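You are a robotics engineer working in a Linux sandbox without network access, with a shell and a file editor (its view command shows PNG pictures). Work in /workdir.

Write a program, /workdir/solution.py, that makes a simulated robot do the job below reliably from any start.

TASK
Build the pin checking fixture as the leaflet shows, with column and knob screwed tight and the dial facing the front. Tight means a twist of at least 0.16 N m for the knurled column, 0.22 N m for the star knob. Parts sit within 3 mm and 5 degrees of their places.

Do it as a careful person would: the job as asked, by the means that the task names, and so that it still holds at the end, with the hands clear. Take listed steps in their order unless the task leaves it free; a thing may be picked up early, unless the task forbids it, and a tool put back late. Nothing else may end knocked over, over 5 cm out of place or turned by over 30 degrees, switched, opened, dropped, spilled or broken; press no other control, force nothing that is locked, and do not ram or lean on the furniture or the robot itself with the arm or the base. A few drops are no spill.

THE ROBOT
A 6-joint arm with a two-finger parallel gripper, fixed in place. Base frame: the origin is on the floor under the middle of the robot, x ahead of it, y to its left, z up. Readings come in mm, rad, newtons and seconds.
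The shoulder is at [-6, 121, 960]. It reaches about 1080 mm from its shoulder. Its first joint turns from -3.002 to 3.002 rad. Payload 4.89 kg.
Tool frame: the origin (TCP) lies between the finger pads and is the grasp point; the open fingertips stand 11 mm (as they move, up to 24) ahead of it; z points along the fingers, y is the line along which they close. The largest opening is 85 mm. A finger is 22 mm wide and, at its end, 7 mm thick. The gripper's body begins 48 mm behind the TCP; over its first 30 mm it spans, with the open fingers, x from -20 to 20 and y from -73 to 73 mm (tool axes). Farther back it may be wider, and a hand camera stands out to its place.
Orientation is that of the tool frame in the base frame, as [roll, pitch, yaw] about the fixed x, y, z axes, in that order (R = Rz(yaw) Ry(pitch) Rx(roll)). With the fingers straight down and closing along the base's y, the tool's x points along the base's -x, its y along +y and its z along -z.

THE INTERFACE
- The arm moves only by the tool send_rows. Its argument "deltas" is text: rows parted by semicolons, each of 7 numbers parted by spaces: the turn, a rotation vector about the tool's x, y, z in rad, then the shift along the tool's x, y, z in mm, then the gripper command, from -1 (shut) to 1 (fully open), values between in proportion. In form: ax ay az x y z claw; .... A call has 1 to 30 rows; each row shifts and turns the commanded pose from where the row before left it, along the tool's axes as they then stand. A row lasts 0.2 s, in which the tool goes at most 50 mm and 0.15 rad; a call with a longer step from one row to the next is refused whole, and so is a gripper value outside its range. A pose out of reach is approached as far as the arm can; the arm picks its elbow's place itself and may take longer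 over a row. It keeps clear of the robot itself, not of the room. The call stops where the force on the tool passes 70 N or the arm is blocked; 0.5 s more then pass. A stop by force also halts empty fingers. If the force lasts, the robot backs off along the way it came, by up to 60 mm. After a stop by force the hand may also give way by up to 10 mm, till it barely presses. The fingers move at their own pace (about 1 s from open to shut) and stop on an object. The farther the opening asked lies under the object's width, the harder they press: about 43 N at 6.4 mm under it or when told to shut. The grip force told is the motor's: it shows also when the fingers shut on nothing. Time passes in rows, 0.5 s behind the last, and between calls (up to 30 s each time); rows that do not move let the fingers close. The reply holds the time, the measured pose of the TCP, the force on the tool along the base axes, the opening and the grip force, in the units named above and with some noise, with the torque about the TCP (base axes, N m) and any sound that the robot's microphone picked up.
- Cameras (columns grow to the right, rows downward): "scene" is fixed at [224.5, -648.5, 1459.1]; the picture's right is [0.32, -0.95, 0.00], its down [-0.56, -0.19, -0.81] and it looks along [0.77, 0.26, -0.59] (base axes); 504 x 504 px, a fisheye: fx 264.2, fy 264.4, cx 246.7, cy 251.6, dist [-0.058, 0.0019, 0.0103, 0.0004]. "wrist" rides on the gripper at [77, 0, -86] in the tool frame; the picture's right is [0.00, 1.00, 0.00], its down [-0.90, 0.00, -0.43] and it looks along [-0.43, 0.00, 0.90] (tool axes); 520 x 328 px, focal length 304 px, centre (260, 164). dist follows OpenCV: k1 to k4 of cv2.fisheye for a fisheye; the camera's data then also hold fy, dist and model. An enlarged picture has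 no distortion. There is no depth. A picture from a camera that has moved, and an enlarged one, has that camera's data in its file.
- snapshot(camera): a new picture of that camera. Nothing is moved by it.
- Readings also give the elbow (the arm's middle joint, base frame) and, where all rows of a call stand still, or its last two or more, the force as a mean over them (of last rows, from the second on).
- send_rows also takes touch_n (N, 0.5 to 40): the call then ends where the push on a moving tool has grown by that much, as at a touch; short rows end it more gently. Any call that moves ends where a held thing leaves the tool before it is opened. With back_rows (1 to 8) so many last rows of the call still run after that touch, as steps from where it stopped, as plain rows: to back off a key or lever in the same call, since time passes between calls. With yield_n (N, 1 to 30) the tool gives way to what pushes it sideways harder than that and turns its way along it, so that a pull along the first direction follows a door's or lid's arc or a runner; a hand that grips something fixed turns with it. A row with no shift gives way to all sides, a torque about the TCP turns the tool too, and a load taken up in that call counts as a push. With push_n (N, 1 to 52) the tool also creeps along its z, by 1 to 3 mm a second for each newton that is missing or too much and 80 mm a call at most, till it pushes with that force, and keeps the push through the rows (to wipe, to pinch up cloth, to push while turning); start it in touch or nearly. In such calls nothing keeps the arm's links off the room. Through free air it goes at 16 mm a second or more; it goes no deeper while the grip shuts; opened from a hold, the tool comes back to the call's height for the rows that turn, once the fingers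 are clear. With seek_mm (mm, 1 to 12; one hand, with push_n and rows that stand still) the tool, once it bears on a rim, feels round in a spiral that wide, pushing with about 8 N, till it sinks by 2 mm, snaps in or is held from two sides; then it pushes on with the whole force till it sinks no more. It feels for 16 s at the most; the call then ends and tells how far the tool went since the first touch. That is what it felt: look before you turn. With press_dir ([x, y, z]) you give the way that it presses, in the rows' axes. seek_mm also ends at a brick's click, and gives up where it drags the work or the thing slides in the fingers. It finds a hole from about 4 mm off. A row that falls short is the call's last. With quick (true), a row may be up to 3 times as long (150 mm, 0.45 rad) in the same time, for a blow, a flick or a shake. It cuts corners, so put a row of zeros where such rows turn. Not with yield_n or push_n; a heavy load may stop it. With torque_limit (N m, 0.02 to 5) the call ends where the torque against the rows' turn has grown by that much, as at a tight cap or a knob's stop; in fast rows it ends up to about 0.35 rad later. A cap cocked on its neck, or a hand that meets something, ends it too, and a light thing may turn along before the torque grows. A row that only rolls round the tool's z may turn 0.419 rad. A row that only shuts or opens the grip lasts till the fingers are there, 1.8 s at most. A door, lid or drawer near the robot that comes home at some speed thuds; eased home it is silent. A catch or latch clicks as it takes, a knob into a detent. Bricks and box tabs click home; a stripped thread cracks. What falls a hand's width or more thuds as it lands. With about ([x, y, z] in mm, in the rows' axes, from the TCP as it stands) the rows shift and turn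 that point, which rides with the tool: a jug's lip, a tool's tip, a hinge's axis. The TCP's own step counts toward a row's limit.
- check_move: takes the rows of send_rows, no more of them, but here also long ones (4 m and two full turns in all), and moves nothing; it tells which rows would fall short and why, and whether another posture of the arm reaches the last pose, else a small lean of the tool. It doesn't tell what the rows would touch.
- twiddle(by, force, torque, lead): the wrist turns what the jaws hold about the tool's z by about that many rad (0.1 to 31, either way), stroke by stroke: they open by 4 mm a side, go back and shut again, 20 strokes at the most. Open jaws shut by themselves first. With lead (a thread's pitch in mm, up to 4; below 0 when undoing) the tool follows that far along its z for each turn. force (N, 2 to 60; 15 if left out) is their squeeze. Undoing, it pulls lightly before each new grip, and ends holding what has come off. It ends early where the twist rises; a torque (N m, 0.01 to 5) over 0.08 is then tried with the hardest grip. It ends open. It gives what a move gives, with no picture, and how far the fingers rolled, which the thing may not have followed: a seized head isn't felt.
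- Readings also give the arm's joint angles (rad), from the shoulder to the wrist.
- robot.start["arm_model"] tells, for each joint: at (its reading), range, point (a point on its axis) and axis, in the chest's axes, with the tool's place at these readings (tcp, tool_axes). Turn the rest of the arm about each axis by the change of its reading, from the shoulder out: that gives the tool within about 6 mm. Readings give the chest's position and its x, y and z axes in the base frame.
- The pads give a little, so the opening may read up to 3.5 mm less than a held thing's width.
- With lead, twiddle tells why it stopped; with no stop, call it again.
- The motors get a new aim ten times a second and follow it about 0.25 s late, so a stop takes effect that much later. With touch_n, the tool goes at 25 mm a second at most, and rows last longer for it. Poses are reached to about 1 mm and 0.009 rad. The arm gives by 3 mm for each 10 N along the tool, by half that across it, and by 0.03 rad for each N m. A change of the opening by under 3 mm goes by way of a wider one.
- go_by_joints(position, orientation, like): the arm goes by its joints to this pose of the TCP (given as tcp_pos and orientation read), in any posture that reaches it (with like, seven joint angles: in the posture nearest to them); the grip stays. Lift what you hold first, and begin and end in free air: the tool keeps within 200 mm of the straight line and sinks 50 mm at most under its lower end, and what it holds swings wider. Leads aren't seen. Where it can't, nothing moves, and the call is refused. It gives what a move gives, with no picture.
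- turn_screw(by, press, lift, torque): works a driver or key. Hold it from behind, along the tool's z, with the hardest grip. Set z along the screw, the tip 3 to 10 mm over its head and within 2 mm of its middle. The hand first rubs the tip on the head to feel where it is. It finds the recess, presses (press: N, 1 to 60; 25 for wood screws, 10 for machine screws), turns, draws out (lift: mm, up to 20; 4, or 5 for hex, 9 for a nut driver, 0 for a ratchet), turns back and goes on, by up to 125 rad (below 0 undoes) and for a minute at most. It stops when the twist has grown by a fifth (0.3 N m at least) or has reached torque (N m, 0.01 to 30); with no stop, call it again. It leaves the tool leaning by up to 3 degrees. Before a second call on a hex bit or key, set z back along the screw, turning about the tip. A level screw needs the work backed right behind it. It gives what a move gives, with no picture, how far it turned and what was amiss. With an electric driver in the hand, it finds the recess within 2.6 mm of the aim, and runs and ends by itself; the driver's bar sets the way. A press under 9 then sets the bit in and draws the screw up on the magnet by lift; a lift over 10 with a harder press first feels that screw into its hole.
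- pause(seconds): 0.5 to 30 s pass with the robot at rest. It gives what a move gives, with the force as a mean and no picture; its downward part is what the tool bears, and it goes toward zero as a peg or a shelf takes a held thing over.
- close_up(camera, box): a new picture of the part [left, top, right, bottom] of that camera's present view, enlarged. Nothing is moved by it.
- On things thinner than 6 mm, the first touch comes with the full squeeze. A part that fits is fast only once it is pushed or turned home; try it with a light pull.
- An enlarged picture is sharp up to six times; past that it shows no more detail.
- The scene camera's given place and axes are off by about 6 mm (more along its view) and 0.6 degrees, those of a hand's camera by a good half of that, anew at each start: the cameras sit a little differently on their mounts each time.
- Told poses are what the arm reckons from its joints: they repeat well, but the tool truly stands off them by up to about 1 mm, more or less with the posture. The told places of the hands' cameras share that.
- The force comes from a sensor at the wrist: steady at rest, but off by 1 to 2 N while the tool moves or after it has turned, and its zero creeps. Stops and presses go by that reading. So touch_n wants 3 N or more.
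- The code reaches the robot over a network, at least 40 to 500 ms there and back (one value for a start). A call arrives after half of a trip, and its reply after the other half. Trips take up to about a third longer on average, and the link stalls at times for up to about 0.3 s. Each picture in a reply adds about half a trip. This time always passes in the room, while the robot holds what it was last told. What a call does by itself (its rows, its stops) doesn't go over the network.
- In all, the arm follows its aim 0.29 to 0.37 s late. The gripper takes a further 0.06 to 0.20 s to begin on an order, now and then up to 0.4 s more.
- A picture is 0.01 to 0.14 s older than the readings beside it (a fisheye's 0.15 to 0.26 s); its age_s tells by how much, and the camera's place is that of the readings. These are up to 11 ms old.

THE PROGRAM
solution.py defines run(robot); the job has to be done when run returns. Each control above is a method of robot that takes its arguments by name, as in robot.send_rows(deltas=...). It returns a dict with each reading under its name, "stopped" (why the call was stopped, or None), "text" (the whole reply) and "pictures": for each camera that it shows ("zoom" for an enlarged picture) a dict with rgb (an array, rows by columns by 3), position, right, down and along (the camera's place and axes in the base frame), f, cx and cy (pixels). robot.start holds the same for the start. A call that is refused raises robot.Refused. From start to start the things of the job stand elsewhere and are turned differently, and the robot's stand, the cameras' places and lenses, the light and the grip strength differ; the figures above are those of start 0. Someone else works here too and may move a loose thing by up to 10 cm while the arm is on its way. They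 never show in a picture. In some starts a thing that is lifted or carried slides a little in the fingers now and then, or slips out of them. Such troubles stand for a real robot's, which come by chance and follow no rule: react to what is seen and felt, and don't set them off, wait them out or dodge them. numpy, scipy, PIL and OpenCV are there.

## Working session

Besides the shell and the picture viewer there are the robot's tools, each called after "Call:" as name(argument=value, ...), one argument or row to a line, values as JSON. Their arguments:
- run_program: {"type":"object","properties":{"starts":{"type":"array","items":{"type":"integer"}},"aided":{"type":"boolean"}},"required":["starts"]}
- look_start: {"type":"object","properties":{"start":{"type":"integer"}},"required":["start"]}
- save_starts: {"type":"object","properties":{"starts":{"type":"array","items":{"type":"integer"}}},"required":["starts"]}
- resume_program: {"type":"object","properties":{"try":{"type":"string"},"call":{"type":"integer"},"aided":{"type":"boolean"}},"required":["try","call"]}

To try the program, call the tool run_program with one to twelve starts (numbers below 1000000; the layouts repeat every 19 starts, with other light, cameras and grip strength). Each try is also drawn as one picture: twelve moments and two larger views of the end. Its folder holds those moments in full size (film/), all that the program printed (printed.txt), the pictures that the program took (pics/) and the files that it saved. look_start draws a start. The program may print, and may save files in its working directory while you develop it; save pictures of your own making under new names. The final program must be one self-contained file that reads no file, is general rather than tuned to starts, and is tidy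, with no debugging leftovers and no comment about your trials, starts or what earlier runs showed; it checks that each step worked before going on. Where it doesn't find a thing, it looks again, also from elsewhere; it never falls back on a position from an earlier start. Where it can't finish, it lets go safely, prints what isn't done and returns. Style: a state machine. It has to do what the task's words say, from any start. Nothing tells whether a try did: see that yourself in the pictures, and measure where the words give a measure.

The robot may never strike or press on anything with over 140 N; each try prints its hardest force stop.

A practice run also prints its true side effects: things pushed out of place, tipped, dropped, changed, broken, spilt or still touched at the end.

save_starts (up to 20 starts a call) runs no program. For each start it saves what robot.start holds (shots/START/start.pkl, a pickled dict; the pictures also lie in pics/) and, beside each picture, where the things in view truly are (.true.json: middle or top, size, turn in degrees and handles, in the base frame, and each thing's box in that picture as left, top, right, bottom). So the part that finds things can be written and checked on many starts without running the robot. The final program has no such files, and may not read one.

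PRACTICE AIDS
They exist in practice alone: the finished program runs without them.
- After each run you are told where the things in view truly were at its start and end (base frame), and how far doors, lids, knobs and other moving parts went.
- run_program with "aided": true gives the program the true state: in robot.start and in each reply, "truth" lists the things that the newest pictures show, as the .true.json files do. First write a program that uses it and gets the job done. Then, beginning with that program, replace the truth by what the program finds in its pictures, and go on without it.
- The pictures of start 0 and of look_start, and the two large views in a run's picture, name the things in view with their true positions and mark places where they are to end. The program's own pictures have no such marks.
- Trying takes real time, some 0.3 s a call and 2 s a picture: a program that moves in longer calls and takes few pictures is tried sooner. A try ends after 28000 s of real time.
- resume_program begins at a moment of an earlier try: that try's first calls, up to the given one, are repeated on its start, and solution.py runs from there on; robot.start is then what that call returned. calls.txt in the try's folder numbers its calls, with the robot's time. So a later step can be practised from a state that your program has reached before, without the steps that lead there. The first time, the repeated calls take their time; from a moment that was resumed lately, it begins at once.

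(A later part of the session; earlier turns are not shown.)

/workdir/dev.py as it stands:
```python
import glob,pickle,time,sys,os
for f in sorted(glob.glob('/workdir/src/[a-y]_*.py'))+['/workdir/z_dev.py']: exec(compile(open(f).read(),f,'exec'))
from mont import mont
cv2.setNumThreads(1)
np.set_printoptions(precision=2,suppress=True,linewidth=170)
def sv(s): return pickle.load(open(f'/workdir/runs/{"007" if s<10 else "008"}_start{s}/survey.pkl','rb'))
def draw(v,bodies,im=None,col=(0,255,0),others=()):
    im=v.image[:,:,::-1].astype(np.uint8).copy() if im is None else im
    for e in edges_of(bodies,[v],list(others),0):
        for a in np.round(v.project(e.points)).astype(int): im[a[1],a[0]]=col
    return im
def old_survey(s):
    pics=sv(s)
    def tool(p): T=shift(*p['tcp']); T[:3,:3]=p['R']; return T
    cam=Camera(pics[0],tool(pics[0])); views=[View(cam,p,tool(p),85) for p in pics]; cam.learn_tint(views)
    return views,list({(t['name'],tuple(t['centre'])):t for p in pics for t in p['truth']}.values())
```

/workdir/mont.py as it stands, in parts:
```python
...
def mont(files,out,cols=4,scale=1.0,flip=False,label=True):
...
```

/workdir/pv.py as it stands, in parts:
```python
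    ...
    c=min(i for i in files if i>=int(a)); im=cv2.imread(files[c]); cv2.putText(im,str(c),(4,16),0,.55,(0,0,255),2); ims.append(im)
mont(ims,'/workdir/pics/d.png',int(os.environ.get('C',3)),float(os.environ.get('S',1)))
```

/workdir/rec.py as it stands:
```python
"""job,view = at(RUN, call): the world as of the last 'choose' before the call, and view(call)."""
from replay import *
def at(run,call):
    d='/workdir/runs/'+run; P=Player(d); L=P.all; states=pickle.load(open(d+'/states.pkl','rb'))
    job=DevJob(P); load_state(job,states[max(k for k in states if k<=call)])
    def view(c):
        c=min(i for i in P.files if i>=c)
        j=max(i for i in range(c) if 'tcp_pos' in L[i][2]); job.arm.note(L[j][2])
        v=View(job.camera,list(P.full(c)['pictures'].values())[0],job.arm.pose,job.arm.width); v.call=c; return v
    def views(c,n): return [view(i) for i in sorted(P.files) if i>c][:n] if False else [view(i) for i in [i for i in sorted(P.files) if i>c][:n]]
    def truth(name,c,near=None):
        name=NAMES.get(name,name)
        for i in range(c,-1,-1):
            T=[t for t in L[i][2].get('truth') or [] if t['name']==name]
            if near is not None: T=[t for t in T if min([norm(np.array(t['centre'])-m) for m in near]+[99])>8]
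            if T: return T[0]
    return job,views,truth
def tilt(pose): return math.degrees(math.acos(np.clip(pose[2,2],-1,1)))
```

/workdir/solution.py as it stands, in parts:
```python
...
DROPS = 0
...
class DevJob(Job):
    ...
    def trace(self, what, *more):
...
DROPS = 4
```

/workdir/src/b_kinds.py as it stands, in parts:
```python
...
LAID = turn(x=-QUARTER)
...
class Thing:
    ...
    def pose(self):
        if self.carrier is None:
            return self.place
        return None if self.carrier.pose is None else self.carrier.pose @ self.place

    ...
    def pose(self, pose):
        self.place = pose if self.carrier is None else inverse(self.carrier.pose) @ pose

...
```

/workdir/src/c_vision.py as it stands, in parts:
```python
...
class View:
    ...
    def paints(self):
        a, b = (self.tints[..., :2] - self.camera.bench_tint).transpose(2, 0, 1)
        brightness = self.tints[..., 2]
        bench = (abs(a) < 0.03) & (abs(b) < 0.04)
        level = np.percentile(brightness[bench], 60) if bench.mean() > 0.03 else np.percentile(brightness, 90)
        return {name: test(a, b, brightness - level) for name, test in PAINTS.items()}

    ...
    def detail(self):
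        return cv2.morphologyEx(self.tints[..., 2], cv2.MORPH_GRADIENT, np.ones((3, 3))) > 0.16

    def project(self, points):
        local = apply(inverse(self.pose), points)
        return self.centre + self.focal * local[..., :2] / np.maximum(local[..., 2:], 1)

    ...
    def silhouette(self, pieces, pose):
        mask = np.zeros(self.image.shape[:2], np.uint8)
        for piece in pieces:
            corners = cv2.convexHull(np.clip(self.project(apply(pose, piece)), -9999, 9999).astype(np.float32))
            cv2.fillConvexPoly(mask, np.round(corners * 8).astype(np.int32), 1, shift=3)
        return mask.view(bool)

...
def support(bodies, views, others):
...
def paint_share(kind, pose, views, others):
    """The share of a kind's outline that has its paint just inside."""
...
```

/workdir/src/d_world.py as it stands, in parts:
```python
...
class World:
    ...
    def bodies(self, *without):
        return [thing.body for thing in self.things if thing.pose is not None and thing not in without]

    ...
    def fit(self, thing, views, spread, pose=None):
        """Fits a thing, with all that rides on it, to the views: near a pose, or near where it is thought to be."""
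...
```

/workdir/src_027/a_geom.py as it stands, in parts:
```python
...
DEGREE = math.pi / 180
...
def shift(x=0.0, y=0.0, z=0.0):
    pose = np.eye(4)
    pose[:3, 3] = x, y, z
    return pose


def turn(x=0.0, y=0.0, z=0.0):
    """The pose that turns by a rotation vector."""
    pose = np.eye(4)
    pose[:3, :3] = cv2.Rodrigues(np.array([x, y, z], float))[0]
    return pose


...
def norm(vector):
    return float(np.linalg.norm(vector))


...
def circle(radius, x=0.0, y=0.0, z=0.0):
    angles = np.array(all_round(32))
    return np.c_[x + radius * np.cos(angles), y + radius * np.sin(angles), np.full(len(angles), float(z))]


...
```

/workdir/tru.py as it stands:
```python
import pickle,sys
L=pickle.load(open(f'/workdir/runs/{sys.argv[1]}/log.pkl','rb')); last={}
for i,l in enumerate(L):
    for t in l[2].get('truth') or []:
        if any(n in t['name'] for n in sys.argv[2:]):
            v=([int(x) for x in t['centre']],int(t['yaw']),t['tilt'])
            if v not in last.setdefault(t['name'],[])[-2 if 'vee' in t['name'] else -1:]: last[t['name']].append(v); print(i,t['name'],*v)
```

Call:
run_program(
  starts=[38,39,40,41,42,43,44,45,49,50,51,52],
  aided=true,
)

```text
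start 38: the program ran to its end; ended at 1655 s after 615 calls; force stops 0; side effects: none; picture: runs/028_start38/film.png
truly, at the start (base frame, mm): fixture base middle [707.0, 178.0, 759.0], turned -88.0 degrees; vee block middle [586.0, 514.0, 753.0], turned 164.0 degrees; vee block middle [643.0, 293.0, 753.0], turned -108.0 degrees; reference pin middle [522.0, 421.0, 763.0], turned 13.0 degrees; end stop middle [673.0, 60.0, 764.0], turned -103.0 degrees; guide rod middle [716.0, 40.0, 788.0], turned -81.0 degrees; height sleeve middle [612.0, 345.0, 750.0], turned -26.0 degrees; gauge arm middle [506.0, -152.0, 747.0], turned 65.0 degrees; thick washer middle [725.0, 544.0, 744.0], turned 150.0 degrees; dial gauge middle [626.0, -115.0, 750.0], turned 160.0 degrees; knurled column middle [765.0, 332.0, 783.0], turned 46.0 degrees; star knob middle [661.0, 556.0, 752.0], turned 60.0 degrees; pin cradle middle [522.0, 421.0, 750.0], turned -77.0 degrees
truly, at the end (base frame, mm): fixture base middle [707.0, 178.0, 759.0], turned -88.0 degrees; vee block middle [670.0, 160.0, 771.0], turned -88.0 degrees; reference pin middle [669.0, 177.0, 785.0], turned -178.0 degrees; end stop middle [668.0, 209.0, 776.0], turned -105.0 degrees; guide rod middle [759.0, 180.0, 790.0], turned -90.0 degrees; height sleeve middle [727.0, 179.0, 804.0], turned 65.0 degrees; gauge arm middle [714.0, 178.0, 821.0], turned -88.0 degrees; thick washer middle [727.0, 179.0, 833.0], turned -168.0 degrees; brass bush middle [669.0, 177.0, 826.0], turned 11.0 degrees; dial gauge middle [670.0, 177.0, 848.0], turned -88.0 degrees; knurled column middle [727.0, 179.0, 808.0], turned -41.0 degrees; star knob middle [727.0, 179.0, 850.0], turned 68.0 degrees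; parts block middle [728.0, -40.0, 767.0], turned -81.0 degrees; leaflet middle [966.0, 315.0, 873.0], turned -100.0 degrees; pin cradle middle [522.0, 421.0, 750.0], turned -77.0 degrees

start 39: the program ran to its end; ended at 1646 s after 622 calls; force stops 0; side effects: none; picture: runs/028_start39/film.png
truly, at the start (base frame, mm): fixture base middle [725.0, 133.0, 759.0], turned -164.0 degrees; vee block middle [469.0, 206.0, 753.0], turned -7.0 degrees; vee block middle [632.0, 531.0, 753.0], turned 95.0 degrees; end stop middle [530.0, 215.0, 764.0], turned -61.0 degrees; guide rod middle [722.0, -21.0, 788.0], turned -67.0 degrees; height sleeve middle [637.0, 253.0, 750.0], turned -170.0 degrees; gauge arm middle [589.0, -165.0, 747.0], turned -115.0 degrees; thick washer middle [673.0, 353.0, 744.0], turned 152.0 degrees; brass bush middle [518.0, 34.0, 751.0], turned -5.0 degrees; dial gauge middle [581.0, 8.0, 750.0], turned -8.0 degrees; knurled column middle [688.0, 300.0, 783.0], turned 56.0 degrees; star knob middle [773.0, 394.0, 752.0], turned 69.0 degrees; parts block middle [754.0, -94.0, 767.0], turned -67.0 degrees; blue lead middle [536.0, -395.0, 743.0]
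truly, at the end (base frame, mm): fixture base middle [725.0, 133.0, 759.0], turned -164.0 degrees; vee block middle [699.0, 165.0, 771.0], turned 15.0 degrees; vee block middle [731.0, 175.0, 771.0], turned -165.0 degrees; reference pin middle [715.0, 170.0, 785.0], turned 105.0 degrees; end stop middle [746.0, 179.0, 776.0], turned -149.0 degrees; guide rod middle [739.0, 83.0, 790.0], turned -28.0 degrees; height sleeve middle [731.0, 114.0, 804.0], turned -178.0 degrees; gauge arm middle [727.0, 127.0, 821.0], turned -165.0 degrees; thick washer middle [730.0, 114.0, 833.0], turned 125.0 degrees; brass bush middle [716.0, 170.0, 826.0], turned 100.0 degrees; dial gauge middle [716.0, 170.0, 848.0], turned -164.0 degrees; knurled column middle [730.0, 114.0, 808.0], turned -109.0 degrees; star knob middle [730.0, 114.0, 850.0], turned -69.0 degrees; leaflet middle [975.0, 103.0, 873.0], turned -97.0 degrees; parts block middle [754.0, -94.0, 767.0], turned -67.0 degrees

start 40: the program ran to its end; ended at 1613 s after 598 calls; force stops 0; side effects: none; picture: runs/028_start40/film.png
truly, at the start (base frame, mm): fixture base middle [831.0, 247.0, 759.0], turned -5.0 degrees; vee block middle [687.0, 332.0, 753.0], turned -173.0 degrees; vee block middle [832.0, 422.0, 753.0], turned 158.0 degrees; reference pin middle [569.0, 625.0, 763.0], turned -8.0 degrees; end stop middle [609.0, 235.0, 764.0], turned -89.0 degrees; guide rod middle [815.0, 93.0, 788.0], turned -67.0 degrees; height sleeve middle [752.0, 415.0, 750.0], turned 24.0 degrees; gauge arm middle [712.0, 181.0, 747.0], turned 9.0 degrees; brass bush middle [690.0, 28.0, 751.0], turned 62.0 degrees; dial gauge middle [587.0, -22.0, 750.0], turned -13.0 degrees; knurled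 column middle [698.0, 461.0, 783.0], turned -49.0 degrees; star knob middle [739.0, 556.0, 752.0], turned -82.0 degrees; parts block middle [847.0, 19.0, 767.0], turned -67.0 degrees; blue plug middle [775.0, -227.0, 747.0], turned -90.0 degrees; blue lead middle [636.0, -295.0, 743.0]
truly, at the end (base frame, mm): fixture base middle [831.0, 247.0, 759.0], turned -5.0 degrees; vee block middle [845.0, 208.0, 771.0], turned 175.0 degrees; vee block middle [811.0, 211.0, 771.0], turned -5.0 degrees; reference pin middle [829.0, 209.0, 785.0], turned 85.0 degrees; end stop middle [796.0, 212.0, 776.0], turned -24.0 degrees; guide rod middle [835.0, 299.0, 790.0], turned -21.0 degrees; height sleeve middle [833.0, 267.0, 804.0], turned 96.0 degrees; gauge arm middle [832.0, 254.0, 821.0], turned -5.0 degrees; thick washer middle [833.0, 268.0, 833.0], turned -55.0 degrees; brass bush middle [827.0, 209.0, 826.0], turned -65.0 degrees; dial gauge middle [827.0, 209.0, 848.0], turned -5.0 degrees; knurled column middle [833.0, 267.0, 808.0], turned -52.0 degrees; star knob middle [833.0, 267.0, 850.0], turned -88.0 degrees; leaflet middle [1086.0, 264.0, 873.0], turned -90.0 degrees; parts block middle [847.0, 19.0, 767.0], turned -67.0 degrees

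start 41: the program ran to its end; ended at 1931 s after 773 calls; force stops 0; side effects: none; picture: runs/028_start41/film.png
truly, at the start (base frame, mm): fixture base middle [566.0, 21.0, 759.0], turned 30.0 degrees; vee block middle [702.0, 440.0, 753.0], turned 53.0 degrees; vee block middle [531.0, 463.0, 753.0], turned 93.0 degrees; reference pin middle [517.0, 554.0, 763.0], turned -27.0 degrees; guide rod middle [723.0, 88.0, 788.0], turned -92.0 degrees; height sleeve middle [652.0, 388.0, 750.0], turned -34.0 degrees; gauge arm middle [884.0, -51.0, 747.0], turned -171.0 degrees; thick washer middle [827.0, 636.0, 744.0], turned 164.0 degrees; brass bush middle [449.0, 157.0, 751.0], turned 152.0 degrees; dial gauge middle [629.0, 280.0, 750.0], turned 33.0 degrees; knurled column middle [663.0, 494.0, 783.0], turned 32.0 degrees; star knob middle [660.0, 576.0, 752.0], turned -54.0 degrees; pin cradle middle [517.0, 554.0, 750.0], turned -117.0 degrees
truly, at the end (base frame, mm): fixture base middle [566.0, 22.0, 759.0], turned 30.0 degrees; vee block middle [570.0, -20.0, 771.0], turned 30.0 degrees; vee block middle [600.0, -2.0, 771.0], turned 30.0 degrees; reference pin middle [585.0, -11.0, 785.0], turned -60.0 degrees; end stop middle [557.0, -28.0, 776.0], turned 42.0 degrees; guide rod middle [539.0, 66.0, 790.0], turned -105.0 degrees; gauge arm middle [562.0, 28.0, 821.0], turned 32.0 degrees; thick washer middle [556.0, 39.0, 833.0], turned 90.0 degrees; brass bush middle [585.0, -11.0, 826.0], turned 122.0 degrees; dial gauge middle [585.0, -11.0, 848.0], turned 31.0 degrees; knurled column middle [555.0, 39.0, 808.0], turned 64.0 degrees; star knob middle [555.0, 39.0, 850.0], turned 67.0 degrees; parts block middle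 [721.0, 8.0, 767.0], turned -92.0 degrees; blue plug middle [675.0, -227.0, 747.0], turned -90.0 degrees; blue lead middle [536.0, -295.0, 743.0]

start 42: the program ran to its end; ended at 1051 s after 367 calls; force stops 0; side effects: none; picture: runs/028_start42/film.png
truly, at the start (base frame, mm): fixture base middle [481.0, 290.0, 759.0], turned 57.0 degrees; vee block middle [525.0, 526.0, 753.0], turned -36.0 degrees; vee block middle [480.0, 469.0, 753.0], turned -71.0 degrees; reference pin middle [502.0, 603.0, 763.0], turned -19.0 degrees; end stop middle [493.0, -94.0, 764.0], turned -127.0 degrees; guide rod middle [550.0, 28.0, 788.0], turned -87.0 degrees; height sleeve middle [663.0, 240.0, 750.0], turned -117.0 degrees; gauge arm middle [647.0, 150.0, 747.0], turned 146.0 degrees; thick washer middle [699.0, 520.0, 744.0], turned -125.0 degrees; dial gauge middle [713.0, -10.0, 750.0], turned 1.0 degrees; knurled column middle [553.0, 475.0, 783.0], turned 99.0 degrees; star knob middle [726.0, 440.0, 752.0], turned 52.0 degrees; parts block middle [554.0, -52.0, 767.0], turned -87.0 degrees; blue plug middle [625.0, -227.0, 747.0], turned -90.0 degrees; blue lead middle [486.0, -295.0, 743.0]; blue plug middle [625.0, -363.0, 747.0], turned -90.0 degrees
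truly, at the end (base frame, mm): fixture base middle [481.0, 290.0, 759.0], turned 57.0 degrees; vee block middle [521.0, 284.0, 771.0], turned -123.0 degrees; vee block middle [503.0, 256.0, 771.0], turned -123.0 degrees; reference pin middle [492.0, 602.0, 765.0], turned -46.0 degrees; end stop middle [494.0, 242.0, 776.0], turned 22.0 degrees; guide rod middle [550.0, 28.0, 788.0], turned -87.0 degrees; gauge arm middle [647.0, 150.0, 747.0], turned 146.0 degrees; thick washer middle [699.0, 520.0, 744.0], turned -125.0 degrees; dial gauge middle [713.0, -10.0, 750.0], turned 1.0 degrees; knurled column middle [553.0, 475.0, 783.0], turned 99.0 degrees; star knob middle [726.0, 440.0, 752.0], turned 52.0 degrees; pin cradle middle [502.0, 603.0, 750.0], turned -109.0 degrees
solution.py:754: RuntimeWarning: overflow encountered in divide
  costs = np.minimum(cv2.distanceTransform((~paint).view(np.uint8), cv2.DIST_L2, 3) / scale, self.WORST)

start 43: the program ran to its end; ended at 1353 s after 431 calls; force stops 0; side effects: none; picture: runs/028_start43/film.png
truly, at the start (base frame, mm): fixture base middle [751.0, 122.0, 759.0], turned -105.0 degrees; vee block middle [952.0, 310.0, 753.0], turned 139.0 degrees; vee block middle [577.0, 343.0, 753.0], turned -173.0 degrees; reference pin middle [596.0, 454.0, 763.0], turned 1.0 degrees; end stop middle [775.0, -312.0, 764.0], turned 164.0 degrees; guide rod middle [777.0, -94.0, 788.0], turned -88.0 degrees; height sleeve middle [599.0, 240.0, 750.0], turned -168.0 degrees; gauge arm middle [573.0, -180.0, 747.0], turned 157.0 degrees; thick washer middle [624.0, 23.0, 744.0], turned 139.0 degrees; brass bush middle [843.0, -145.0, 751.0], turned 167.0 degrees; dial gauge middle [528.0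, -37.0, 750.0], turned -136.0 degrees; knurled column middle [678.0, 357.0, 783.0], turned 111.0 degrees; star knob middle [715.0, 425.0, 752.0], turned -165.0 degrees; blue plug middle [725.0, -377.0, 747.0], turned -90.0 degrees; blue lead middle [586.0, -445.0, 743.0]; parts block middle [780.0, -174.0, 767.0], turned -88.0 degrees
truly, at the end (base frame, mm): fixture base middle [751.0, 122.0, 759.0], turned -105.0 degrees; vee block middle [719.0, 148.0, 771.0], turned 75.0 degrees; vee block middle [710.0, 116.0, 771.0], turned -105.0 degrees; reference pin middle [696.0, 489.0, 746.0], turned -162.0 degrees; end stop middle [723.0, 163.0, 776.0], turned 153.0 degrees; guide rod middle [777.0, -94.0, 788.0], turned -88.0 degrees; height sleeve middle [599.0, 240.0, 750.0], turned -168.0 degrees; gauge arm middle [573.0, -180.0, 747.0], turned 157.0 degrees; thick washer middle [624.0, 23.0, 744.0], turned 139.0 degrees; brass bush middle [843.0, -145.0, 751.0], turned 167.0 degrees; dial gauge middle [528.0, -37.0, 750.0], turned -136.0 degrees; knurled column middle [678.0, 357.0, 783.0], turned 111.0 degrees; star knob middle [715.0, 425.0, 752.0], turned -165.0 degrees; blue lead middle [586.0, -445.0, 743.0]; parts block middle [780.0, -174.0, 767.0], turned -88.0 degrees
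solution.py:754: RuntimeWarning: overflow encountered in divide
  costs = np.minimum(cv2.distanceTransform((~paint).view(np.uint8), cv2.DIST_L2, 3) / scale, self.WORST)

start 44: the program ran to its end; ended at 1596 s after 662 calls; force stops 0; side effects: none; picture: runs/028_start44/film.png
truly, at the start (base frame, mm): fixture base middle [594.0, 110.0, 759.0], turned -90.0 degrees; vee block middle [485.0, 22.0, 753.0], turned -86.0 degrees; vee block middle [468.0, 77.0, 753.0], turned 19.0 degrees; reference pin middle [524.0, 377.0, 763.0], turned -18.0 degrees; end stop middle [561.0, 209.0, 764.0], turned -26.0 degrees; guide rod middle [641.0, -59.0, 788.0], turned -93.0 degrees; height sleeve middle [755.0, 117.0, 750.0], turned -156.0 degrees; gauge arm middle [434.0, -77.0, 747.0], turned -157.0 degrees; thick washer middle [721.0, 39.0, 744.0], turned -54.0 degrees; brass bush middle [633.0, -292.0, 751.0], turned 110.0 degrees; dial gauge middle [723.0, -85.0, 750.0], turned 1.0 degrees; knurled column middle [739.0, 190.0, 783.0], turned 142.0 degrees; star knob middle [724.0, 279.0, 752.0], turned 87.0 degrees; pin cradle middle [524.0, 377.0, 750.0], turned -108.0 degrees
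truly, at the end (base frame, mm): fixture base middle [594.0, 110.0, 759.0], turned -90.0 degrees; vee block middle [556.0, 93.0, 771.0], turned 90.0 degrees; vee block middle [556.0, 127.0, 771.0], turned 90.0 degrees; reference pin middle [556.0, 110.0, 785.0], turned 0.0 degrees; end stop middle [556.0, 143.0, 776.0], turned -115.0 degrees; guide rod middle [646.0, 110.0, 790.0], turned -47.0 degrees; height sleeve middle [614.0, 110.0, 804.0], turned 120.0 degrees; gauge arm middle [601.0, 110.0, 821.0], turned -90.0 degrees; thick washer middle [614.0, 110.0, 833.0], turned -84.0 degrees; brass bush middle [556.0, 111.0, 826.0], turned 123.0 degrees; dial gauge middle [556.0, 111.0, 848.0], turned -90.0 degrees; knurled column middle [614.0, 110.0, 808.0], turned 52.0 degrees; star knob middle [614.0, 110.0, 850.0], turned 64.0 degrees; leaflet middle [892.0, 15.0, 873.0], turned -91.0 degrees; parts block middle [636.0, -138.0, 767.0], turned -93.0 degrees; pin cradle middle [525.0, 377.0, 750.0], turned -108.0 degrees

start 45: the program ran to its end; ended at 1161 s after 363 calls; force stops 0; side effects: none; picture: runs/028_start45/film.png
truly, at the start (base frame, mm): fixture base middle [765.0, 202.0, 759.0], turned 110.0 degrees; vee block middle [654.0, 434.0, 753.0], turned 41.0 degrees; vee block middle [852.0, 481.0, 753.0], turned 96.0 degrees; reference pin middle [572.0, 449.0, 763.0], turned 28.0 degrees; end stop middle [556.0, 54.0, 764.0], turned -179.0 degrees; guide rod middle [791.0, 7.0, 788.0], turned -102.0 degrees; height sleeve middle [685.0, 518.0, 750.0], turned 75.0 degrees; gauge arm middle [632.0, -82.0, 747.0], turned -81.0 degrees; thick washer middle [509.0, 550.0, 744.0], turned 180.0 degrees; brass bush middle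 [597.0, 41.0, 751.0], turned 165.0 degrees; dial gauge middle [831.0, -97.0, 750.0], turned 165.0 degrees; knurled column middle [624.0, 275.0, 783.0], turned 71.0 degrees; star knob middle [689.0, 340.0, 752.0], turned 102.0 degrees; pin cradle middle [573.0, 449.0, 750.0], turned -62.0 degrees
truly, at the end (base frame, mm): fixture base middle [765.0, 202.0, 759.0], turned 110.0 degrees; vee block middle [807.0, 198.0, 771.0], turned -71.0 degrees; vee block middle [795.0, 230.0, 771.0], turned 109.0 degrees; reference pin middle [660.0, 386.0, 746.0], turned 148.0 degrees; end stop middle [812.0, 184.0, 776.0], turned -13.0 degrees; guide rod middle [791.0, 7.0, 788.0], turned -102.0 degrees; height sleeve middle [685.0, 518.0, 750.0], turned 75.0 degrees; gauge arm middle [632.0, -82.0, 747.0], turned -81.0 degrees; thick washer middle [509.0, 550.0, 744.0], turned 180.0 degrees; brass bush middle [597.0, 41.0, 751.0], turned 165.0 degrees; dial gauge middle [831.0, -97.0, 750.0], turned 165.0 degrees; knurled column middle [624.0, 275.0, 783.0], turned 71.0 degrees; star knob middle [689.0, 340.0, 752.0], turned 102.0 degrees; leaflet middle [1032.0, 127.0, 873.0], turned -97.0 degrees
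solution.py:754: RuntimeWarning: overflow encountered in divide
  costs = np.minimum(cv2.distanceTransform((~paint).view(np.uint8), cv2.DIST_L2, 3) / scale, self.WORST)

start 49: the program ran to its end; ended at 1652 s after 665 calls; force stops 0; side effects: none; picture: runs/028_start49/film.png
truly, at the start (base frame, mm): fixture base middle [641.0, 129.0, 759.0], turned -87.0 degrees; vee block middle [811.0, 270.0, 753.0], turned -147.0 degrees; reference pin middle [576.0, 503.0, 763.0], turned -7.0 degrees; end stop middle [839.0, 158.0, 764.0], turned 93.0 degrees; gauge arm middle [736.0, -130.0, 747.0], turned -168.0 degrees; thick washer middle [576.0, 241.0, 744.0], turned 79.0 degrees; brass bush middle [626.0, -96.0, 751.0], turned 66.0 degrees; dial gauge middle [836.0, -221.0, 750.0], turned -137.0 degrees; knurled column middle [808.0, 324.0, 783.0], turned -134.0 degrees; star knob middle [678.0, 409.0, 752.0], turned -93.0 degrees
truly, at the end (base frame, mm): fixture base middle [641.0, 129.0, 759.0], turned -87.0 degrees; vee block middle [604.0, 110.0, 771.0], turned 93.0 degrees; reference pin middle [603.0, 127.0, 785.0], turned -177.0 degrees; end stop middle [602.0, 160.0, 776.0], turned -41.0 degrees; guide rod middle [693.0, 132.0, 790.0], turned -13.0 degrees; height sleeve middle [661.0, 130.0, 804.0], turned 16.0 degrees; gauge arm middle [648.0, 129.0, 821.0], turned -87.0 degrees; thick washer middle [661.0, 130.0, 833.0], turned 111.0 degrees; brass bush middle [603.0, 128.0, 826.0], turned -26.0 degrees; dial gauge middle [603.0, 128.0, 848.0], turned -87.0 degrees; knurled column middle [661.0, 130.0, 808.0], turned 140.0 degrees; star knob middle [661.0, 130.0, 850.0], turned 6.0 degrees; parts block middle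 [867.0, -30.0, 767.0], turned -95.0 degrees

start 50: the program ran to its end; ended at 1233 s after 495 calls; force stops 0; side effects: none; picture: runs/028_start50/film.png
truly, at the start (base frame, mm): fixture base middle [539.0, 235.0, 759.0], turned -17.0 degrees; vee block middle [607.0, 490.0, 753.0], turned -161.0 degrees; reference pin middle [534.0, 500.0, 763.0], turned -28.0 degrees; end stop middle [669.0, 41.0, 764.0], turned 158.0 degrees; guide rod middle [622.0, -34.0, 788.0], turned -66.0 degrees; height sleeve middle [419.0, 321.0, 750.0], turned -179.0 degrees; gauge arm middle [523.0, -18.0, 747.0], turned -180.0 degrees; thick washer middle [557.0, 107.0, 744.0], turned 10.0 degrees; brass bush middle [711.0, 95.0, 751.0], turned 162.0 degrees; dial gauge middle [477.0, -170.0, 750.0], turned -93.0 degrees; knurled column middle [612.0, 389.0, 783.0], turned 104.0 degrees; star knob middle [795.0, 378.0, 752.0], turned 170.0 degrees; pin cradle middle [534.0, 500.0, 750.0], turned -118.0 degrees; leaflet middle [901.0, 127.0, 873.0], turned -90.0 degrees; parts block middle [654.0, -107.0, 767.0], turned -66.0 degrees
truly, at the end (base frame, mm): fixture base middle [539.0, 235.0, 759.0], turned -17.0 degrees; vee block middle [544.0, 193.0, 771.0], turned 163.0 degrees; vee block middle [511.0, 203.0, 771.0], turned 163.0 degrees; reference pin middle [528.0, 198.0, 785.0], turned 73.0 degrees; end stop middle [497.0, 208.0, 776.0], turned 110.0 degrees; guide rod middle [555.0, 285.0, 790.0], turned -63.0 degrees; height sleeve middle [545.0, 254.0, 804.0], turned 147.0 degrees; gauge arm middle [552.0, 158.0, 771.0], turned -66.0 degrees; thick washer middle [499.0, -309.0, 744.0], turned 144.0 degrees; brass bush middle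 [711.0, 95.0, 751.0], turned 162.0 degrees; dial gauge middle [477.0, -170.0, 750.0], turned -93.0 degrees; knurled column middle [545.0, 254.0, 808.0], turned 86.0 degrees; star knob middle [795.0, 378.0, 752.0], turned 170.0 degrees; leaflet middle [901.0, 127.0, 873.0], turned -90.0 degrees; parts block middle [654.0, -107.0, 767.0], turned -66.0 degrees

start 51: the program ran to its end; ended at 816 s after 325 calls; force stops 0; side effects: none; picture: runs/028_start51/film.png
truly, at the start (base frame, mm): fixture base middle [484.0, 356.0, 759.0], turned 88.0 degrees; vee block middle [395.0, 546.0, 753.0], turned 172.0 degrees; vee block middle [560.0, 169.0, 753.0], turned -22.0 degrees; reference pin middle [458.0, 540.0, 763.0], turned 21.0 degrees; end stop middle [618.0, -202.0, 764.0], turned -102.0 degrees; guide rod middle [679.0, 52.0, 788.0], turned -86.0 degrees; height sleeve middle [680.0, 490.0, 750.0], turned -34.0 degrees; gauge arm middle [513.0, 9.0, 747.0], turned 30.0 degrees; thick washer middle [666.0, 325.0, 744.0], turned -56.0 degrees; dial gauge middle [645.0, 224.0, 750.0], turned -155.0 degrees; knurled column middle [765.0, 305.0, 783.0], turned -96.0 degrees; star knob middle [608.0, 509.0, 752.0], turned 96.0 degrees; pin cradle middle [458.0, 540.0, 750.0], turned -69.0 degrees
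truly, at the end (base frame, mm): fixture base middle [484.0, 356.0, 759.0], turned 88.0 degrees; vee block middle [522.0, 372.0, 771.0], turned 88.0 degrees; vee block middle [521.0, 338.0, 771.0], turned -92.0 degrees; reference pin middle [522.0, 355.0, 786.0], turned -2.0 degrees; end stop middle [521.0, 323.0, 776.0], turned -169.0 degrees; guide rod middle [679.0, 52.0, 788.0], turned -86.0 degrees; height sleeve middle [680.0, 490.0, 750.0], turned -34.0 degrees; gauge arm middle [513.0, 9.0, 747.0], turned 30.0 degrees; thick washer middle [491.0, -216.0, 744.0], turned -42.0 degrees; dial gauge middle [645.0, 224.0, 750.0], turned -155.0 degrees; knurled column middle [692.0, 369.0, 751.0], turned -74.0 degrees; star knob middle [608.0, 509.0, 752.0], turned 96.0 degrees; leaflet middle [939.0, 225.0, 873.0], turned -83.0 degrees; pin cradle middle [458.0, 539.0, 750.0], turned -69.0 degrees

start 52: the program ran to its end; ended at 985 s after 334 calls; force stops 0; side effects: none; picture: runs/028_start52/film.png
truly, at the start (base frame, mm): fixture base middle [597.0, 211.0, 759.0], turned 112.0 degrees; vee block middle [583.0, 72.0, 753.0], turned 125.0 degrees; vee block middle [780.0, 276.0, 753.0], turned 36.0 degrees; reference pin middle [655.0, 502.0, 763.0], turned -36.0 degrees; end stop middle [543.0, -23.0, 764.0], turned -98.0 degrees; guide rod middle [810.0, 57.0, 788.0], turned -82.0 degrees; height sleeve middle [881.0, 240.0, 750.0], turned -87.0 degrees; gauge arm middle [698.0, 16.0, 747.0], turned -21.0 degrees; thick washer middle [860.0, 371.0, 744.0], turned -124.0 degrees; dial gauge middle [817.0, -210.0, 750.0], turned 117.0 degrees; knurled column middle [661.0, 341.0, 783.0], turned -72.0 degrees; star knob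 middle [729.0, 390.0, 752.0], turned 67.0 degrees
truly, at the end (base frame, mm): fixture base middle [597.0, 211.0, 759.0], turned 112.0 degrees; vee block middle [639.0, 209.0, 771.0], turned 112.0 degrees; vee block middle [627.0, 240.0, 771.0], turned 112.0 degrees; reference pin middle [644.0, 266.0, 770.0], turned 40.0 degrees; end stop middle [645.0, 195.0, 776.0], turned -17.0 degrees; guide rod middle [810.0, 57.0, 788.0], turned -82.0 degrees; height sleeve middle [881.0, 240.0, 750.0], turned -87.0 degrees; gauge arm middle [698.0, 16.0, 747.0], turned -21.0 degrees; thick washer middle [860.0, 371.0, 744.0], turned -124.0 degrees; dial gauge middle [817.0, -210.0, 750.0], turned 117.0 degrees; knurled column middle [661.0, 341.0, 783.0], turned -72.0 degrees; star knob middle [729.0, 390.0, 752.0], turned 67.0 degrees; parts block middle [821.0, -22.0, 767.0], turned -82.0 degrees; pin cradle middle [656.0, 501.0, 750.0], turned -126.0 degrees
solution.py:754: RuntimeWarning: overflow encountered in divide
  costs = np.minimum(cv2.distanceTransform((~paint).view(np.uint8), cv2.DIST_L2, 3) / scale, self.WORST)
```

```bash
cd /workdir
cat > drops.py <<'E'
"""per dropped part: how it went"""
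import sys,re
for run in sys.argv[1:]:
    print('==',run); cur=None; out=[]
    for l in open(f'/workdir/runs/{run}/trace.txt'):
        l=l.rstrip()
        if l.startswith('INJECTED'): out.append('\n  DROP '+l.split()[3]+' r'+l.split()[5]+'/'+l.split()[7]+':'); cur=1
        elif not l.startswith(('>>','   ')) and 'dropped' not in l: out.append(('' if cur else '\n  ')+'['+l[:90]+']'); cur=1
        elif cur and l.startswith('   examine'): out.append('E'+re.sub(r'\[.*\] ','',l[11:]).replace('TRUE ','T:'))
        elif cur and l.startswith('   plan') and 'MOVE' in l: out.append('move')
        elif cur and l.startswith('>> hunt'): out.append('H'+l.split()[-2])
        elif cur and l.startswith('   verify'): out.append('V'); cur=None
    print(' '.join(out)[:int(__import__('os').environ.get('W',900))])
E
python drops.py $(ls runs | grep ^028)
```

```text
== 028_start38

  DROP pin r5/14: H153 E0.63 tilt 90 T:d=0.4 tilt 90 V 
  DROP rod r0/16: H261 E0.77 tilt 0 T:d=0.7 tilt 0 V 
  [height sleeve, carry: row 1 steps farther than a row can; nothing moved] H326 E0.96 tilt 0 T:d=0.5 tilt 0 V 
  DROP bush r9/15: H505 E0.84 tilt 72 T:d=0.7 tilt 72 move V 
  [The fixture is built.]
== 028_start39

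  DROP vee rrow/of: H79 E0.94 tilt 0 T:d=0.8 tilt 0 V 
  DROP sleeve r6/17: H279 E0.96 tilt 0 T:d=0.9 tilt 0 V 
  DROP washer r0/21: H379 E0.94 tilt 0 T:d=0.7 tilt 0 V 
  DROP knob r6/20: H446 E0.8 tilt 180 T:d=1.6 tilt 180 move move V 
  [The fixture is built.]
== 028_start40

  DROP vee rrow/of: H48 E0.86 tilt 0 T:d=0.7 tilt 0 V 
  DROP washer r10/22: H364 E0.9 tilt 0 T:d=0.7 tilt 0 V 
  DROP knob r19/30: H431 E0.82 tilt 0 T:d=1.0 tilt 0 V 
  DROP bush r6/18: H510 E0.79 tilt 6 T:d=1.0 tilt 0 V 
  [The fixture is built.]
== 028_start41

  DROP stop r19/22: H122 E0.9 tilt 90 T:d=0.8 tilt 90 move V 
  DROP sleeve r2/32: H310 E0.89 tilt 0 T:d=0.4 tilt 0 V 
  DROP washer r7/15: H431 E0.96 tilt 0 T:d=0.7 tilt 0 V 
  DROP bush r2/16: H542 E0.85 tilt 0 T:d=0.7 tilt 0 V 
  [dial gauge, aim: it is not where it was seen] H611 E0.75 tilt 90 T:d=39.8 tilt 90 [dial gauge, aim: it is not where it was seen] H632 E0.73 tilt 90 T:d=38.4 tilt 90 V 
  [dial gauge: it is not seen in its place] H676 E0.91 tilt 90 T:d=0.6 tilt 90 V 
  [dial gauge: it sits 0.9 mm and 74.5 degrees off its place] V 
  [dial gauge: it sits 4.1 mm and 0.6 degrees off its place] V 
  [The fixture is built.]
== 028_start42

  DROP vee rrow/of: H48 E0.93 tilt 0 T:d=0.3 tilt 0 V 
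  DROP pin r4/16: H204 E0.5 tilt 90 T:d=94.7 tilt 87 [reference pin, examine: it is not where it was seen] H220 E0.45 tilt 90 T:d=265.9 tilt 87 [reference pin, examine: it is not where it was seen] H242 E0.4 tilt 90 T:d=837.5 tilt 87 [reference pin, examine: it is not where it was seen] H259 E0.68 tilt 90 T:d=926.6 tilt 87 [reference pin, aim: it is not where it was seen] H288 E0.47 tilt 90 T:d=99.8 tilt 87 [reference pin, examine: it is not where it was seen] H311 E0.51 tilt 90 T:d=1021.0 tilt 87 [reference pin, examine: it is not where it was seen] H339 E0.63 tilt 90 T:d=236.9 tilt 87 [reference pin, aim: it is not where it was seen] [Not done: reference pin, knurled column, guide rod, height sleeve, gauge arm, thick washer]
== 028_start43

  DROP vee rrow/of: H48 E0.96 tilt 0 T:d=0.8 tilt 0 V 
  DROP vee rrow/of: H113 E0.96 tilt 90 T:d=0.2 tilt 90 move V 
  DROP pin r3/15: H230 E0.56 tilt 90 T:d=0.1 tilt 90 [reference pin, examine: it is not where it was seen] H246 E0.53 tilt 90 T:d=5.0 tilt 90 [reference pin, examine: it is not where it was seen] H263 E0.34 tilt 40 T:d=22.0 tilt 90 [reference pin, examine: it is not where it was seen] H286 E0.3 tilt 11 T:d=70.6 tilt 90 [reference pin, examine: it is not where it was seen] H310 E0.35 tilt 90 T:d=106.3 tilt 90 [reference pin, examine: it is not where it was seen] H331 E0.26 tilt 90 T:d=24.1 tilt 90 [reference pin, examine: it is not where it was seen] H353 E0.33 tilt 23 T:d=26.9 tilt 90 [reference pin, examine: it is not where it was seen] H376 E0.34 tilt 13 T:d=906.2 tilt 90 [reference pin, examine: it is not where it was seen] H394 E0.39 tilt 90 T:d=108.0 tilt 90 [refere
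== 028_start44

  DROP vee rrow/of: H48 E0.92 tilt 0 T:d=0.6 tilt 0 V 
  DROP vee rrow/of: H114 E0.9 tilt 0 T:d=0.8 tilt 0 [right vee block, carry: it has slipped out of the fingers] H150 E0.94 tilt 90 T:d=0.3 tilt 90 move [right vee block, carry: it has slipped out of the fingers] H207 E0.94 tilt 0 T:d=0.5 tilt 0 V 
  DROP sleeve r7/17: H380 E0.97 tilt 0 T:d=0.6 tilt 0 V 
  [star knob, grip: the fingers shut to 0 mm, not to 36 mm] V 
  DROP gauge r1/28: H603 E0.95 tilt 90 T:d=0.7 tilt 90 V 
  [The fixture is built.]
== 028_start45

  [left vee block, carry: the arm did not get there (stopped in row 7: the held thing left th] H46 E0.89 tilt 90 T:d=0.3 tilt 90 move V 
  DROP pin r12/31: H196 E0.35 tilt 82 T:d=2.0 tilt 90 [reference pin, examine: it is not where it was seen] H212 E0.0 None [reference pin, examine: it is not where it was seen] H229 E0.28 tilt 90 T:d=339.5 tilt 90 [reference pin, examine: it is not where it was seen] H253 E0.67 tilt 90 T:d=308.2 tilt 90 [reference pin, aim: it is not where it was seen] H284 E0.36 tilt 23 T:d=28.1 tilt 90 [reference pin, examine: it is not where it was seen] H307 E0.36 tilt 90 T:d=2.9 tilt 90 [reference pin, examine: it is not where it was seen] H329 E0.31 tilt 86 T:d=718.6 tilt 90 [reference pin, examine: it is not where it was seen] H346 E0.54 tilt 90 T:d=313.2 tilt 90 [reference pin, examine: it is not where it was seen] [Not done: reference pin, knurled column, guid
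== 028_start49

  DROP vee rrow/of: H48 E0.92 tilt 0 T:d=0.6 tilt 0 V 
  DROP vee rrow/of: H115 E0.9 tilt 0 T:d=0.1 tilt 0 V 
  DROP arm r16/18: H352 E0.75 tilt 55 T:d=0.4 tilt 15 V 
  [gauge arm, aim: it is not where it was seen] H385 E0.78 tilt 15 T:d=0.6 tilt 15 V 
  DROP knob r11/13: H470 E0.82 tilt 180 T:d=0.5 tilt 180 move move V 
  [The fixture is built.]
== 028_start50

  DROP vee rrow/of: H82 E0.95 tilt 90 T:d=0.2 tilt 90 move V 
  DROP sleeve r0/10: H300 E0.97 tilt 0 T:d=0.2 tilt 0 V 
  DROP arm r19/28: H368 E0.97 tilt 0 T:d=1.0 tilt 0 move [gauge arm, prepare: there is no way to grip it] H410 E0.78 tilt 0 T:d=1.0 tilt 0 [gauge arm, prepare: there is no way to grip it] H426 E0.65 tilt 70 T:d=8.4 tilt 0 move [gauge arm, aim: it is not where it was seen] H446 E0.57 tilt 0 T:d=0.9 tilt 0 [gauge arm, examine: it is not where it was seen] H461 E0.53 tilt 90 T:d=10.7 tilt 0 [gauge arm, examine: it is not where it was seen] H478 E0.45 tilt 90 T:d=11.3 tilt 0 [gauge arm, examine: it is not where it was seen] [Not done: gauge arm, thick washer, star knob, brass bush, dial gauge]
== 028_start51

  DROP stop r24/39: H113 E0.89 tilt 0 T:d=1.2 tilt 0 V 
  DROP column r9/18: H209 E0.84 tilt 97 T:d=1.4 tilt 97 move [knurled column, prepare: there is no way to grip it] H250 E0.68 tilt 97 T:d=1.3 tilt 97 [knurled column, prepare: there is no way to grip it] H265 E0.66 tilt 90 T:d=136.0 tilt 97 [knurled column, prepare: there is no way to grip it] H281 E0.68 tilt 90 T:d=135.0 tilt 97 [knurled column, prepare: there is no way to grip it] H307 E0.5 tilt 90 T:d=17.7 tilt 97 [knurled column, examine: it is not where it was seen] [Not done: knurled column, guide rod, height sleeve, gauge arm, thick washer, star knob, br]
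== 028_start52

  DROP pin r17/22: H150 E0.41 tilt 90 T:d=193.5 tilt 90 [reference pin, examine: it is not where it was seen] H169 E0.35 tilt 67 T:d=595.0 tilt 90 [reference pin, examine: it is not where it was seen] H187 E0.35 tilt 90 T:d=600.5 tilt 90 [reference pin, examine: it is not where it was seen] H205 E0.31 tilt 72 T:d=174.3 tilt 90 [reference pin, examine: it is not where it was seen] H225 E0.4 tilt 90 T:d=240.8 tilt 90 [reference pin, examine: it is not where it was seen] H242 E0.21 tilt 90 T:d=294.6 tilt 90 [reference pin, examine: it is not where it was seen] H259 E0.38 tilt 90 T:d=590.0 tilt 90 [reference pin, examine: it is not where it was seen] H276 E0.1 tilt 41 T:d=248.5 tilt 90 [reference pin, examine: it is not where it was seen] H310 E0.67 tilt 90 T:d=223.6 tilt 90 [Not done: reference pin, knurled column, guide rod, height sleeve, gauge arm, thick washer]
```

```bash
cd /workdir; export OMP_NUM_THREADS=1; for r in 42 43 45 52; do python tru.py 028_start$r "reference pin" | tr '\n' ';'; echo; grep -A8 "DROP reference pin" runs/028_start$r/trace.txt | cut -c1-110 | grep -v '^>> rec'; done; cat > mark.py <<'E'
"""python mark.py name RUN call n [RUN call n..]: pictures with the thing's true box"""
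from rec import *
name=sys.argv[1]; ims=[]; a=sys.argv[2:]
for run,c,n in zip(a[::3],a[1::3],a[2::3]):
    job,views,truth=at(run,int(c))
    for v in views(int(c),int(n)):
        im=v.image[:,:,::-1].astype(np.uint8).copy(); t=truth(name,v.call); p=v.project(np.array(t['centre'],float))
        cv2.circle(im,tuple(np.clip(p,-999,999).astype(int)),int(45*v.focal/norm(v.eye-t['centre'])),(0,0,255),1); cv2.putText(im,str(v.call),(4,16),0,.55,(0,0,255),2); ims.append(im)
mont(ims,'/workdir/pics/d.png',int(os.environ.get('C',3)),float(os.environ.get('S',1)))
E
C=6 S=0.6 python mark.py "reference pin" 028_start42 204 6 028_start43 230 6 028_start45 196 6 028_start52 150 6
```

```text
0 reference pin [502, 603, 763] -19 90;197 reference pin [503, 603, 764] -58 90;199 reference pin [503, 603, 789] -62 90;200 reference pin [502, 603, 930] -66 90;201 reference pin [492, 602, 765] -46 87;
INJECTED DROP reference pin row 4 of 16 [525. 498. 950.] base [480. 291. 759.]
reference pin, carry: dropped
>> choose reference pin call 204 t=378
>> hunt reference pin call 204 t=378
>> examine reference pin call 210 t=390
   examine 0.5 [475. 693. 746.] tilt 90 TRUE d=94.7 tilt 87
reference pin, examine: it is not where it was seen
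0 reference pin [596, 454, 763] 1 90;223 reference pin [596, 454, 764] 2 90;225 reference pin [596, 454, 789] 1 90;226 reference pin [596, 453, 894] 1 90;227 reference pin [696, 489, 746] -162 90;
INJECTED DROP reference pin row 3 of 15 [637. 387. 949.] base [751. 122. 759.]
reference pin, carry: dropped
>> choose reference pin call 230 t=490
>> hunt reference pin call 230 t=490
>> examine reference pin call 236 t=504
   examine 0.56 [696. 489. 746.] tilt 90 TRUE d=0.1 tilt 90
reference pin, examine: it is not where it was seen
0 reference pin [572, 449, 763] 28 90;189 reference pin [572, 448, 764] -86 90;190 reference pin [572, 448, 764] -85 90;191 reference pin [572, 449, 789] -77 90;192 reference pin [655, 389, 929] 117 90;193 reference pin [660, 386, 746] 148 90;
INJECTED DROP reference pin row 12 of 31 [683. 362. 951.] base [765. 201. 759.]
reference pin, carry: dropped
>> choose reference pin call 196 t=453
>> hunt reference pin call 196 t=453
>> examine reference pin call 202 t=467
   examine 0.35 [660. 385. 744.] tilt 82 TRUE d=2.0 tilt 90
reference pin, examine: it is not where it was seen
0 reference pin [655, 502, 763] -36 90;143 reference pin [656, 501, 764] -54 90;145 reference pin [656, 502, 789] -57 90;146 reference pin [645, 273, 930] -75 90;147 reference pin [644, 266, 770] 40 90;
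INJECTED DROP reference pin row 17 of 22 [632. 226. 948.] base [597. 211. 759.]
reference pin, carry: dropped
>> choose reference pin call 150 t=282
>> hunt reference pin call 150 t=282
   lead 0.0 False
   lead 0.68 [635.14 -42.76 783.09]
   lead 0.77 [585.4  209.96 788.26]
>> examine reference pin call 160 t=320
```

View /workdir/pics/d.png

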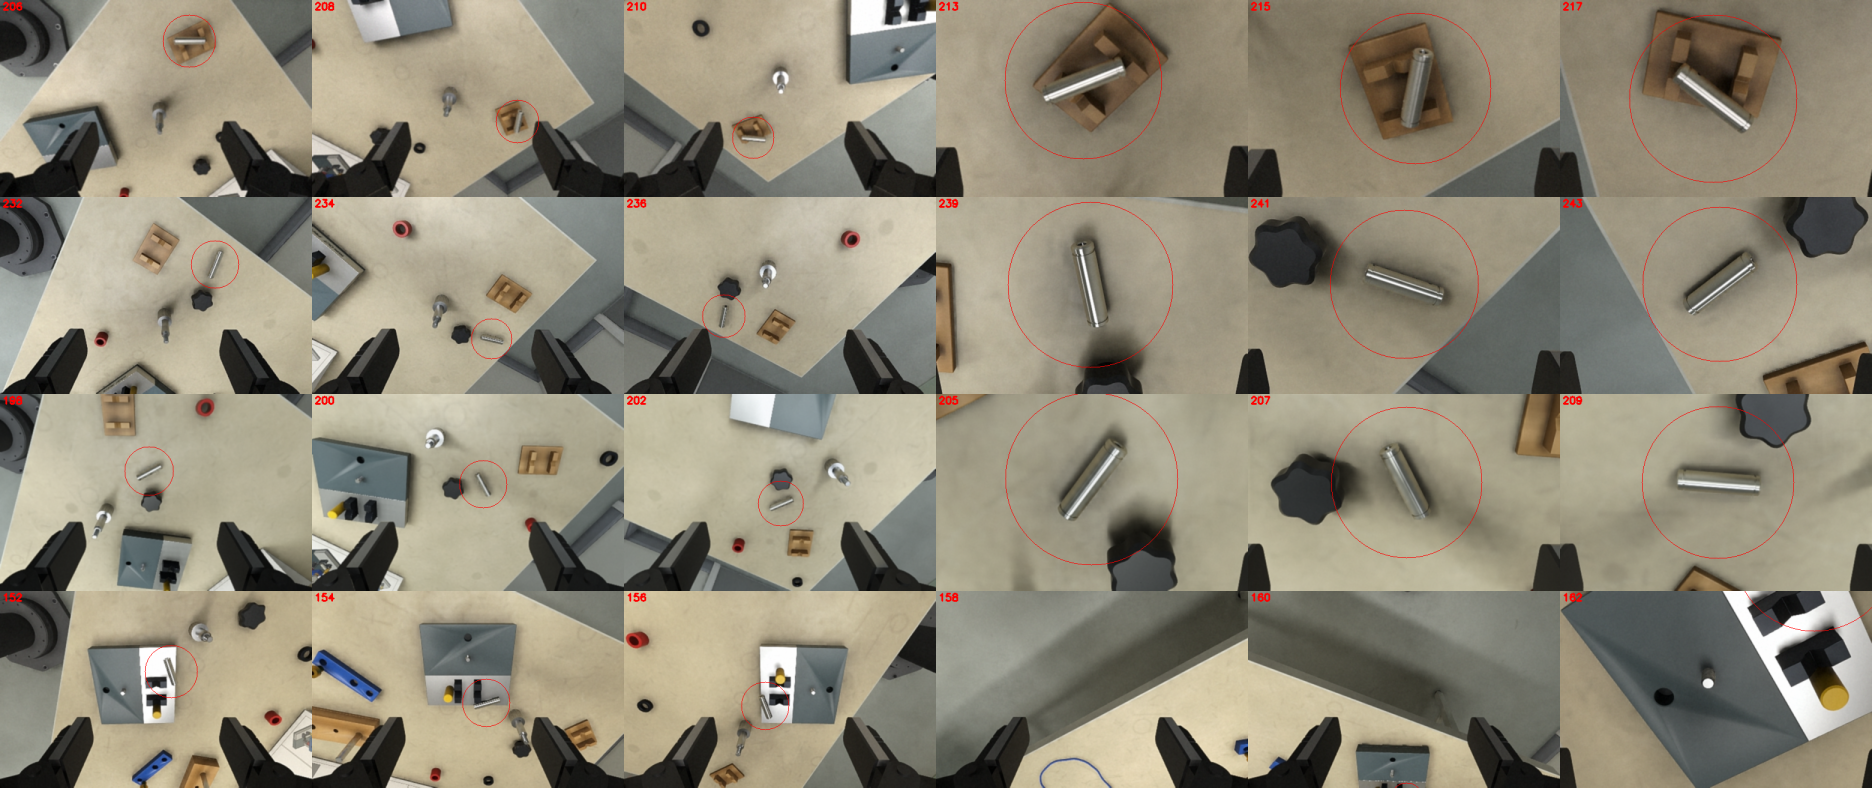

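```bash
cd /workdir; export OMP_NUM_THREADS=1; cat > dbg1.py <<'E'
from rec import *
ims=[]
for run,c in [('028_start42',204),('028_start42',210),('028_start43',230),('028_start43',236),('028_start45',196),('028_start45',202),('028_start52',150),('028_start38',153),('028_start38',159)]:
    job,views,truth=at(run,c); w=job.world; th=w.named['reference pin']; th.carrier=th.place=None; V=views(c,3); t=truth(th.name,V[-1].call)
    best=None
    for y in (0,90):
        p=shift(*t['centre'])@turn(z=(t['yaw']+y)*DEGREE)@LAID
        f=w.fit(th,V,(2,2,1,.05,.05,.05),p)
        if best is None or f.support>best.support: best=f
    ins=[];det=[]
    for v in V:
        m=v.silhouette(th.kind.shape.pieces,best.pose); ins.append(v.paints['steel'][m].mean()); det.append(v.detail[m].mean())
    print(run,c,'s %.2f'%best.support,[round(support([(th.kind.shape,best.pose)],[v],w.bodies())[0],2) for v in V],'paint %.2f'%paint_share(th.kind,best.pose,V,w.bodies()),'interior',np.round(ins,2),'detail',np.round(det,2),best.pose[:3,3]-t['centre'])
    v=V[0]; im=draw(v,[(th.kind.shape,best.pose)]); ims.append(im); ims.append(np.dstack([v.detail*255,v.paints['steel']*255,v.paints['bare']*90]).astype(np.uint8))
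mont(ims,'pics/d.png',4,0.8)
E
python dbg1.py
```

```text
028_start42 204 s 0.74 [0.71, 0.74, 0.79] paint 0.43 interior [0.46 0.37 0.47] detail [0.71 0.69 0.83] [-2.29 -0.66  0.62]
028_start42 210 s 0.78 [0.74, 0.78, 0.8] paint 0.11 interior [0.46 0.45 0.45] detail [0.39 0.33 0.45] [-0.1  -0.15  0.39]
028_start43 230 s 0.90 [0.92, 0.9, 0.87] paint 0.24 interior [0.4  0.36 0.32] detail [0.69 0.77 0.71] [ 0.15 -0.28  0.08]
028_start43 236 s 0.85 [0.9, 0.79, 0.85] paint 0.13 interior [0.26 0.36 0.33] detail [0.51 0.54 0.49] [ 0.21 -0.09  0.38]
028_start45 196 s 0.74 [0.65, 0.84, 0.74] paint 0.30 interior [0.41 0.38 0.4 ] detail [0.82 0.75 0.83] [ 0.13 -0.98  0.34]
028_start45 202 s 0.86 [0.86, 0.89, 0.82] paint 0.06 interior [0.32 0.3  0.33] detail [0.44 0.31 0.32] [-0.07 -0.72  0.39]
028_start52 150 s 0.86 [0.85, 0.9, 0.83] paint 0.80 interior [0.83 0.85 0.86] detail [0.82 0.96 0.98] [-0.35  0.33  0.24]
028_start38 153 s 0.64 [0.55, 0.74, 0.64] paint 0.47 interior [0.55 0.4  0.44] detail [0.68 0.68 0.8 ] [ 1.    0.03 -0.12]
028_start38 159 s 0.75 [0.75, 0.81, 0.69] paint 0.21 interior [0.47 0.4  0.44] detail [0.57 0.41 0.39] [0.51 0.15 0.21]
```

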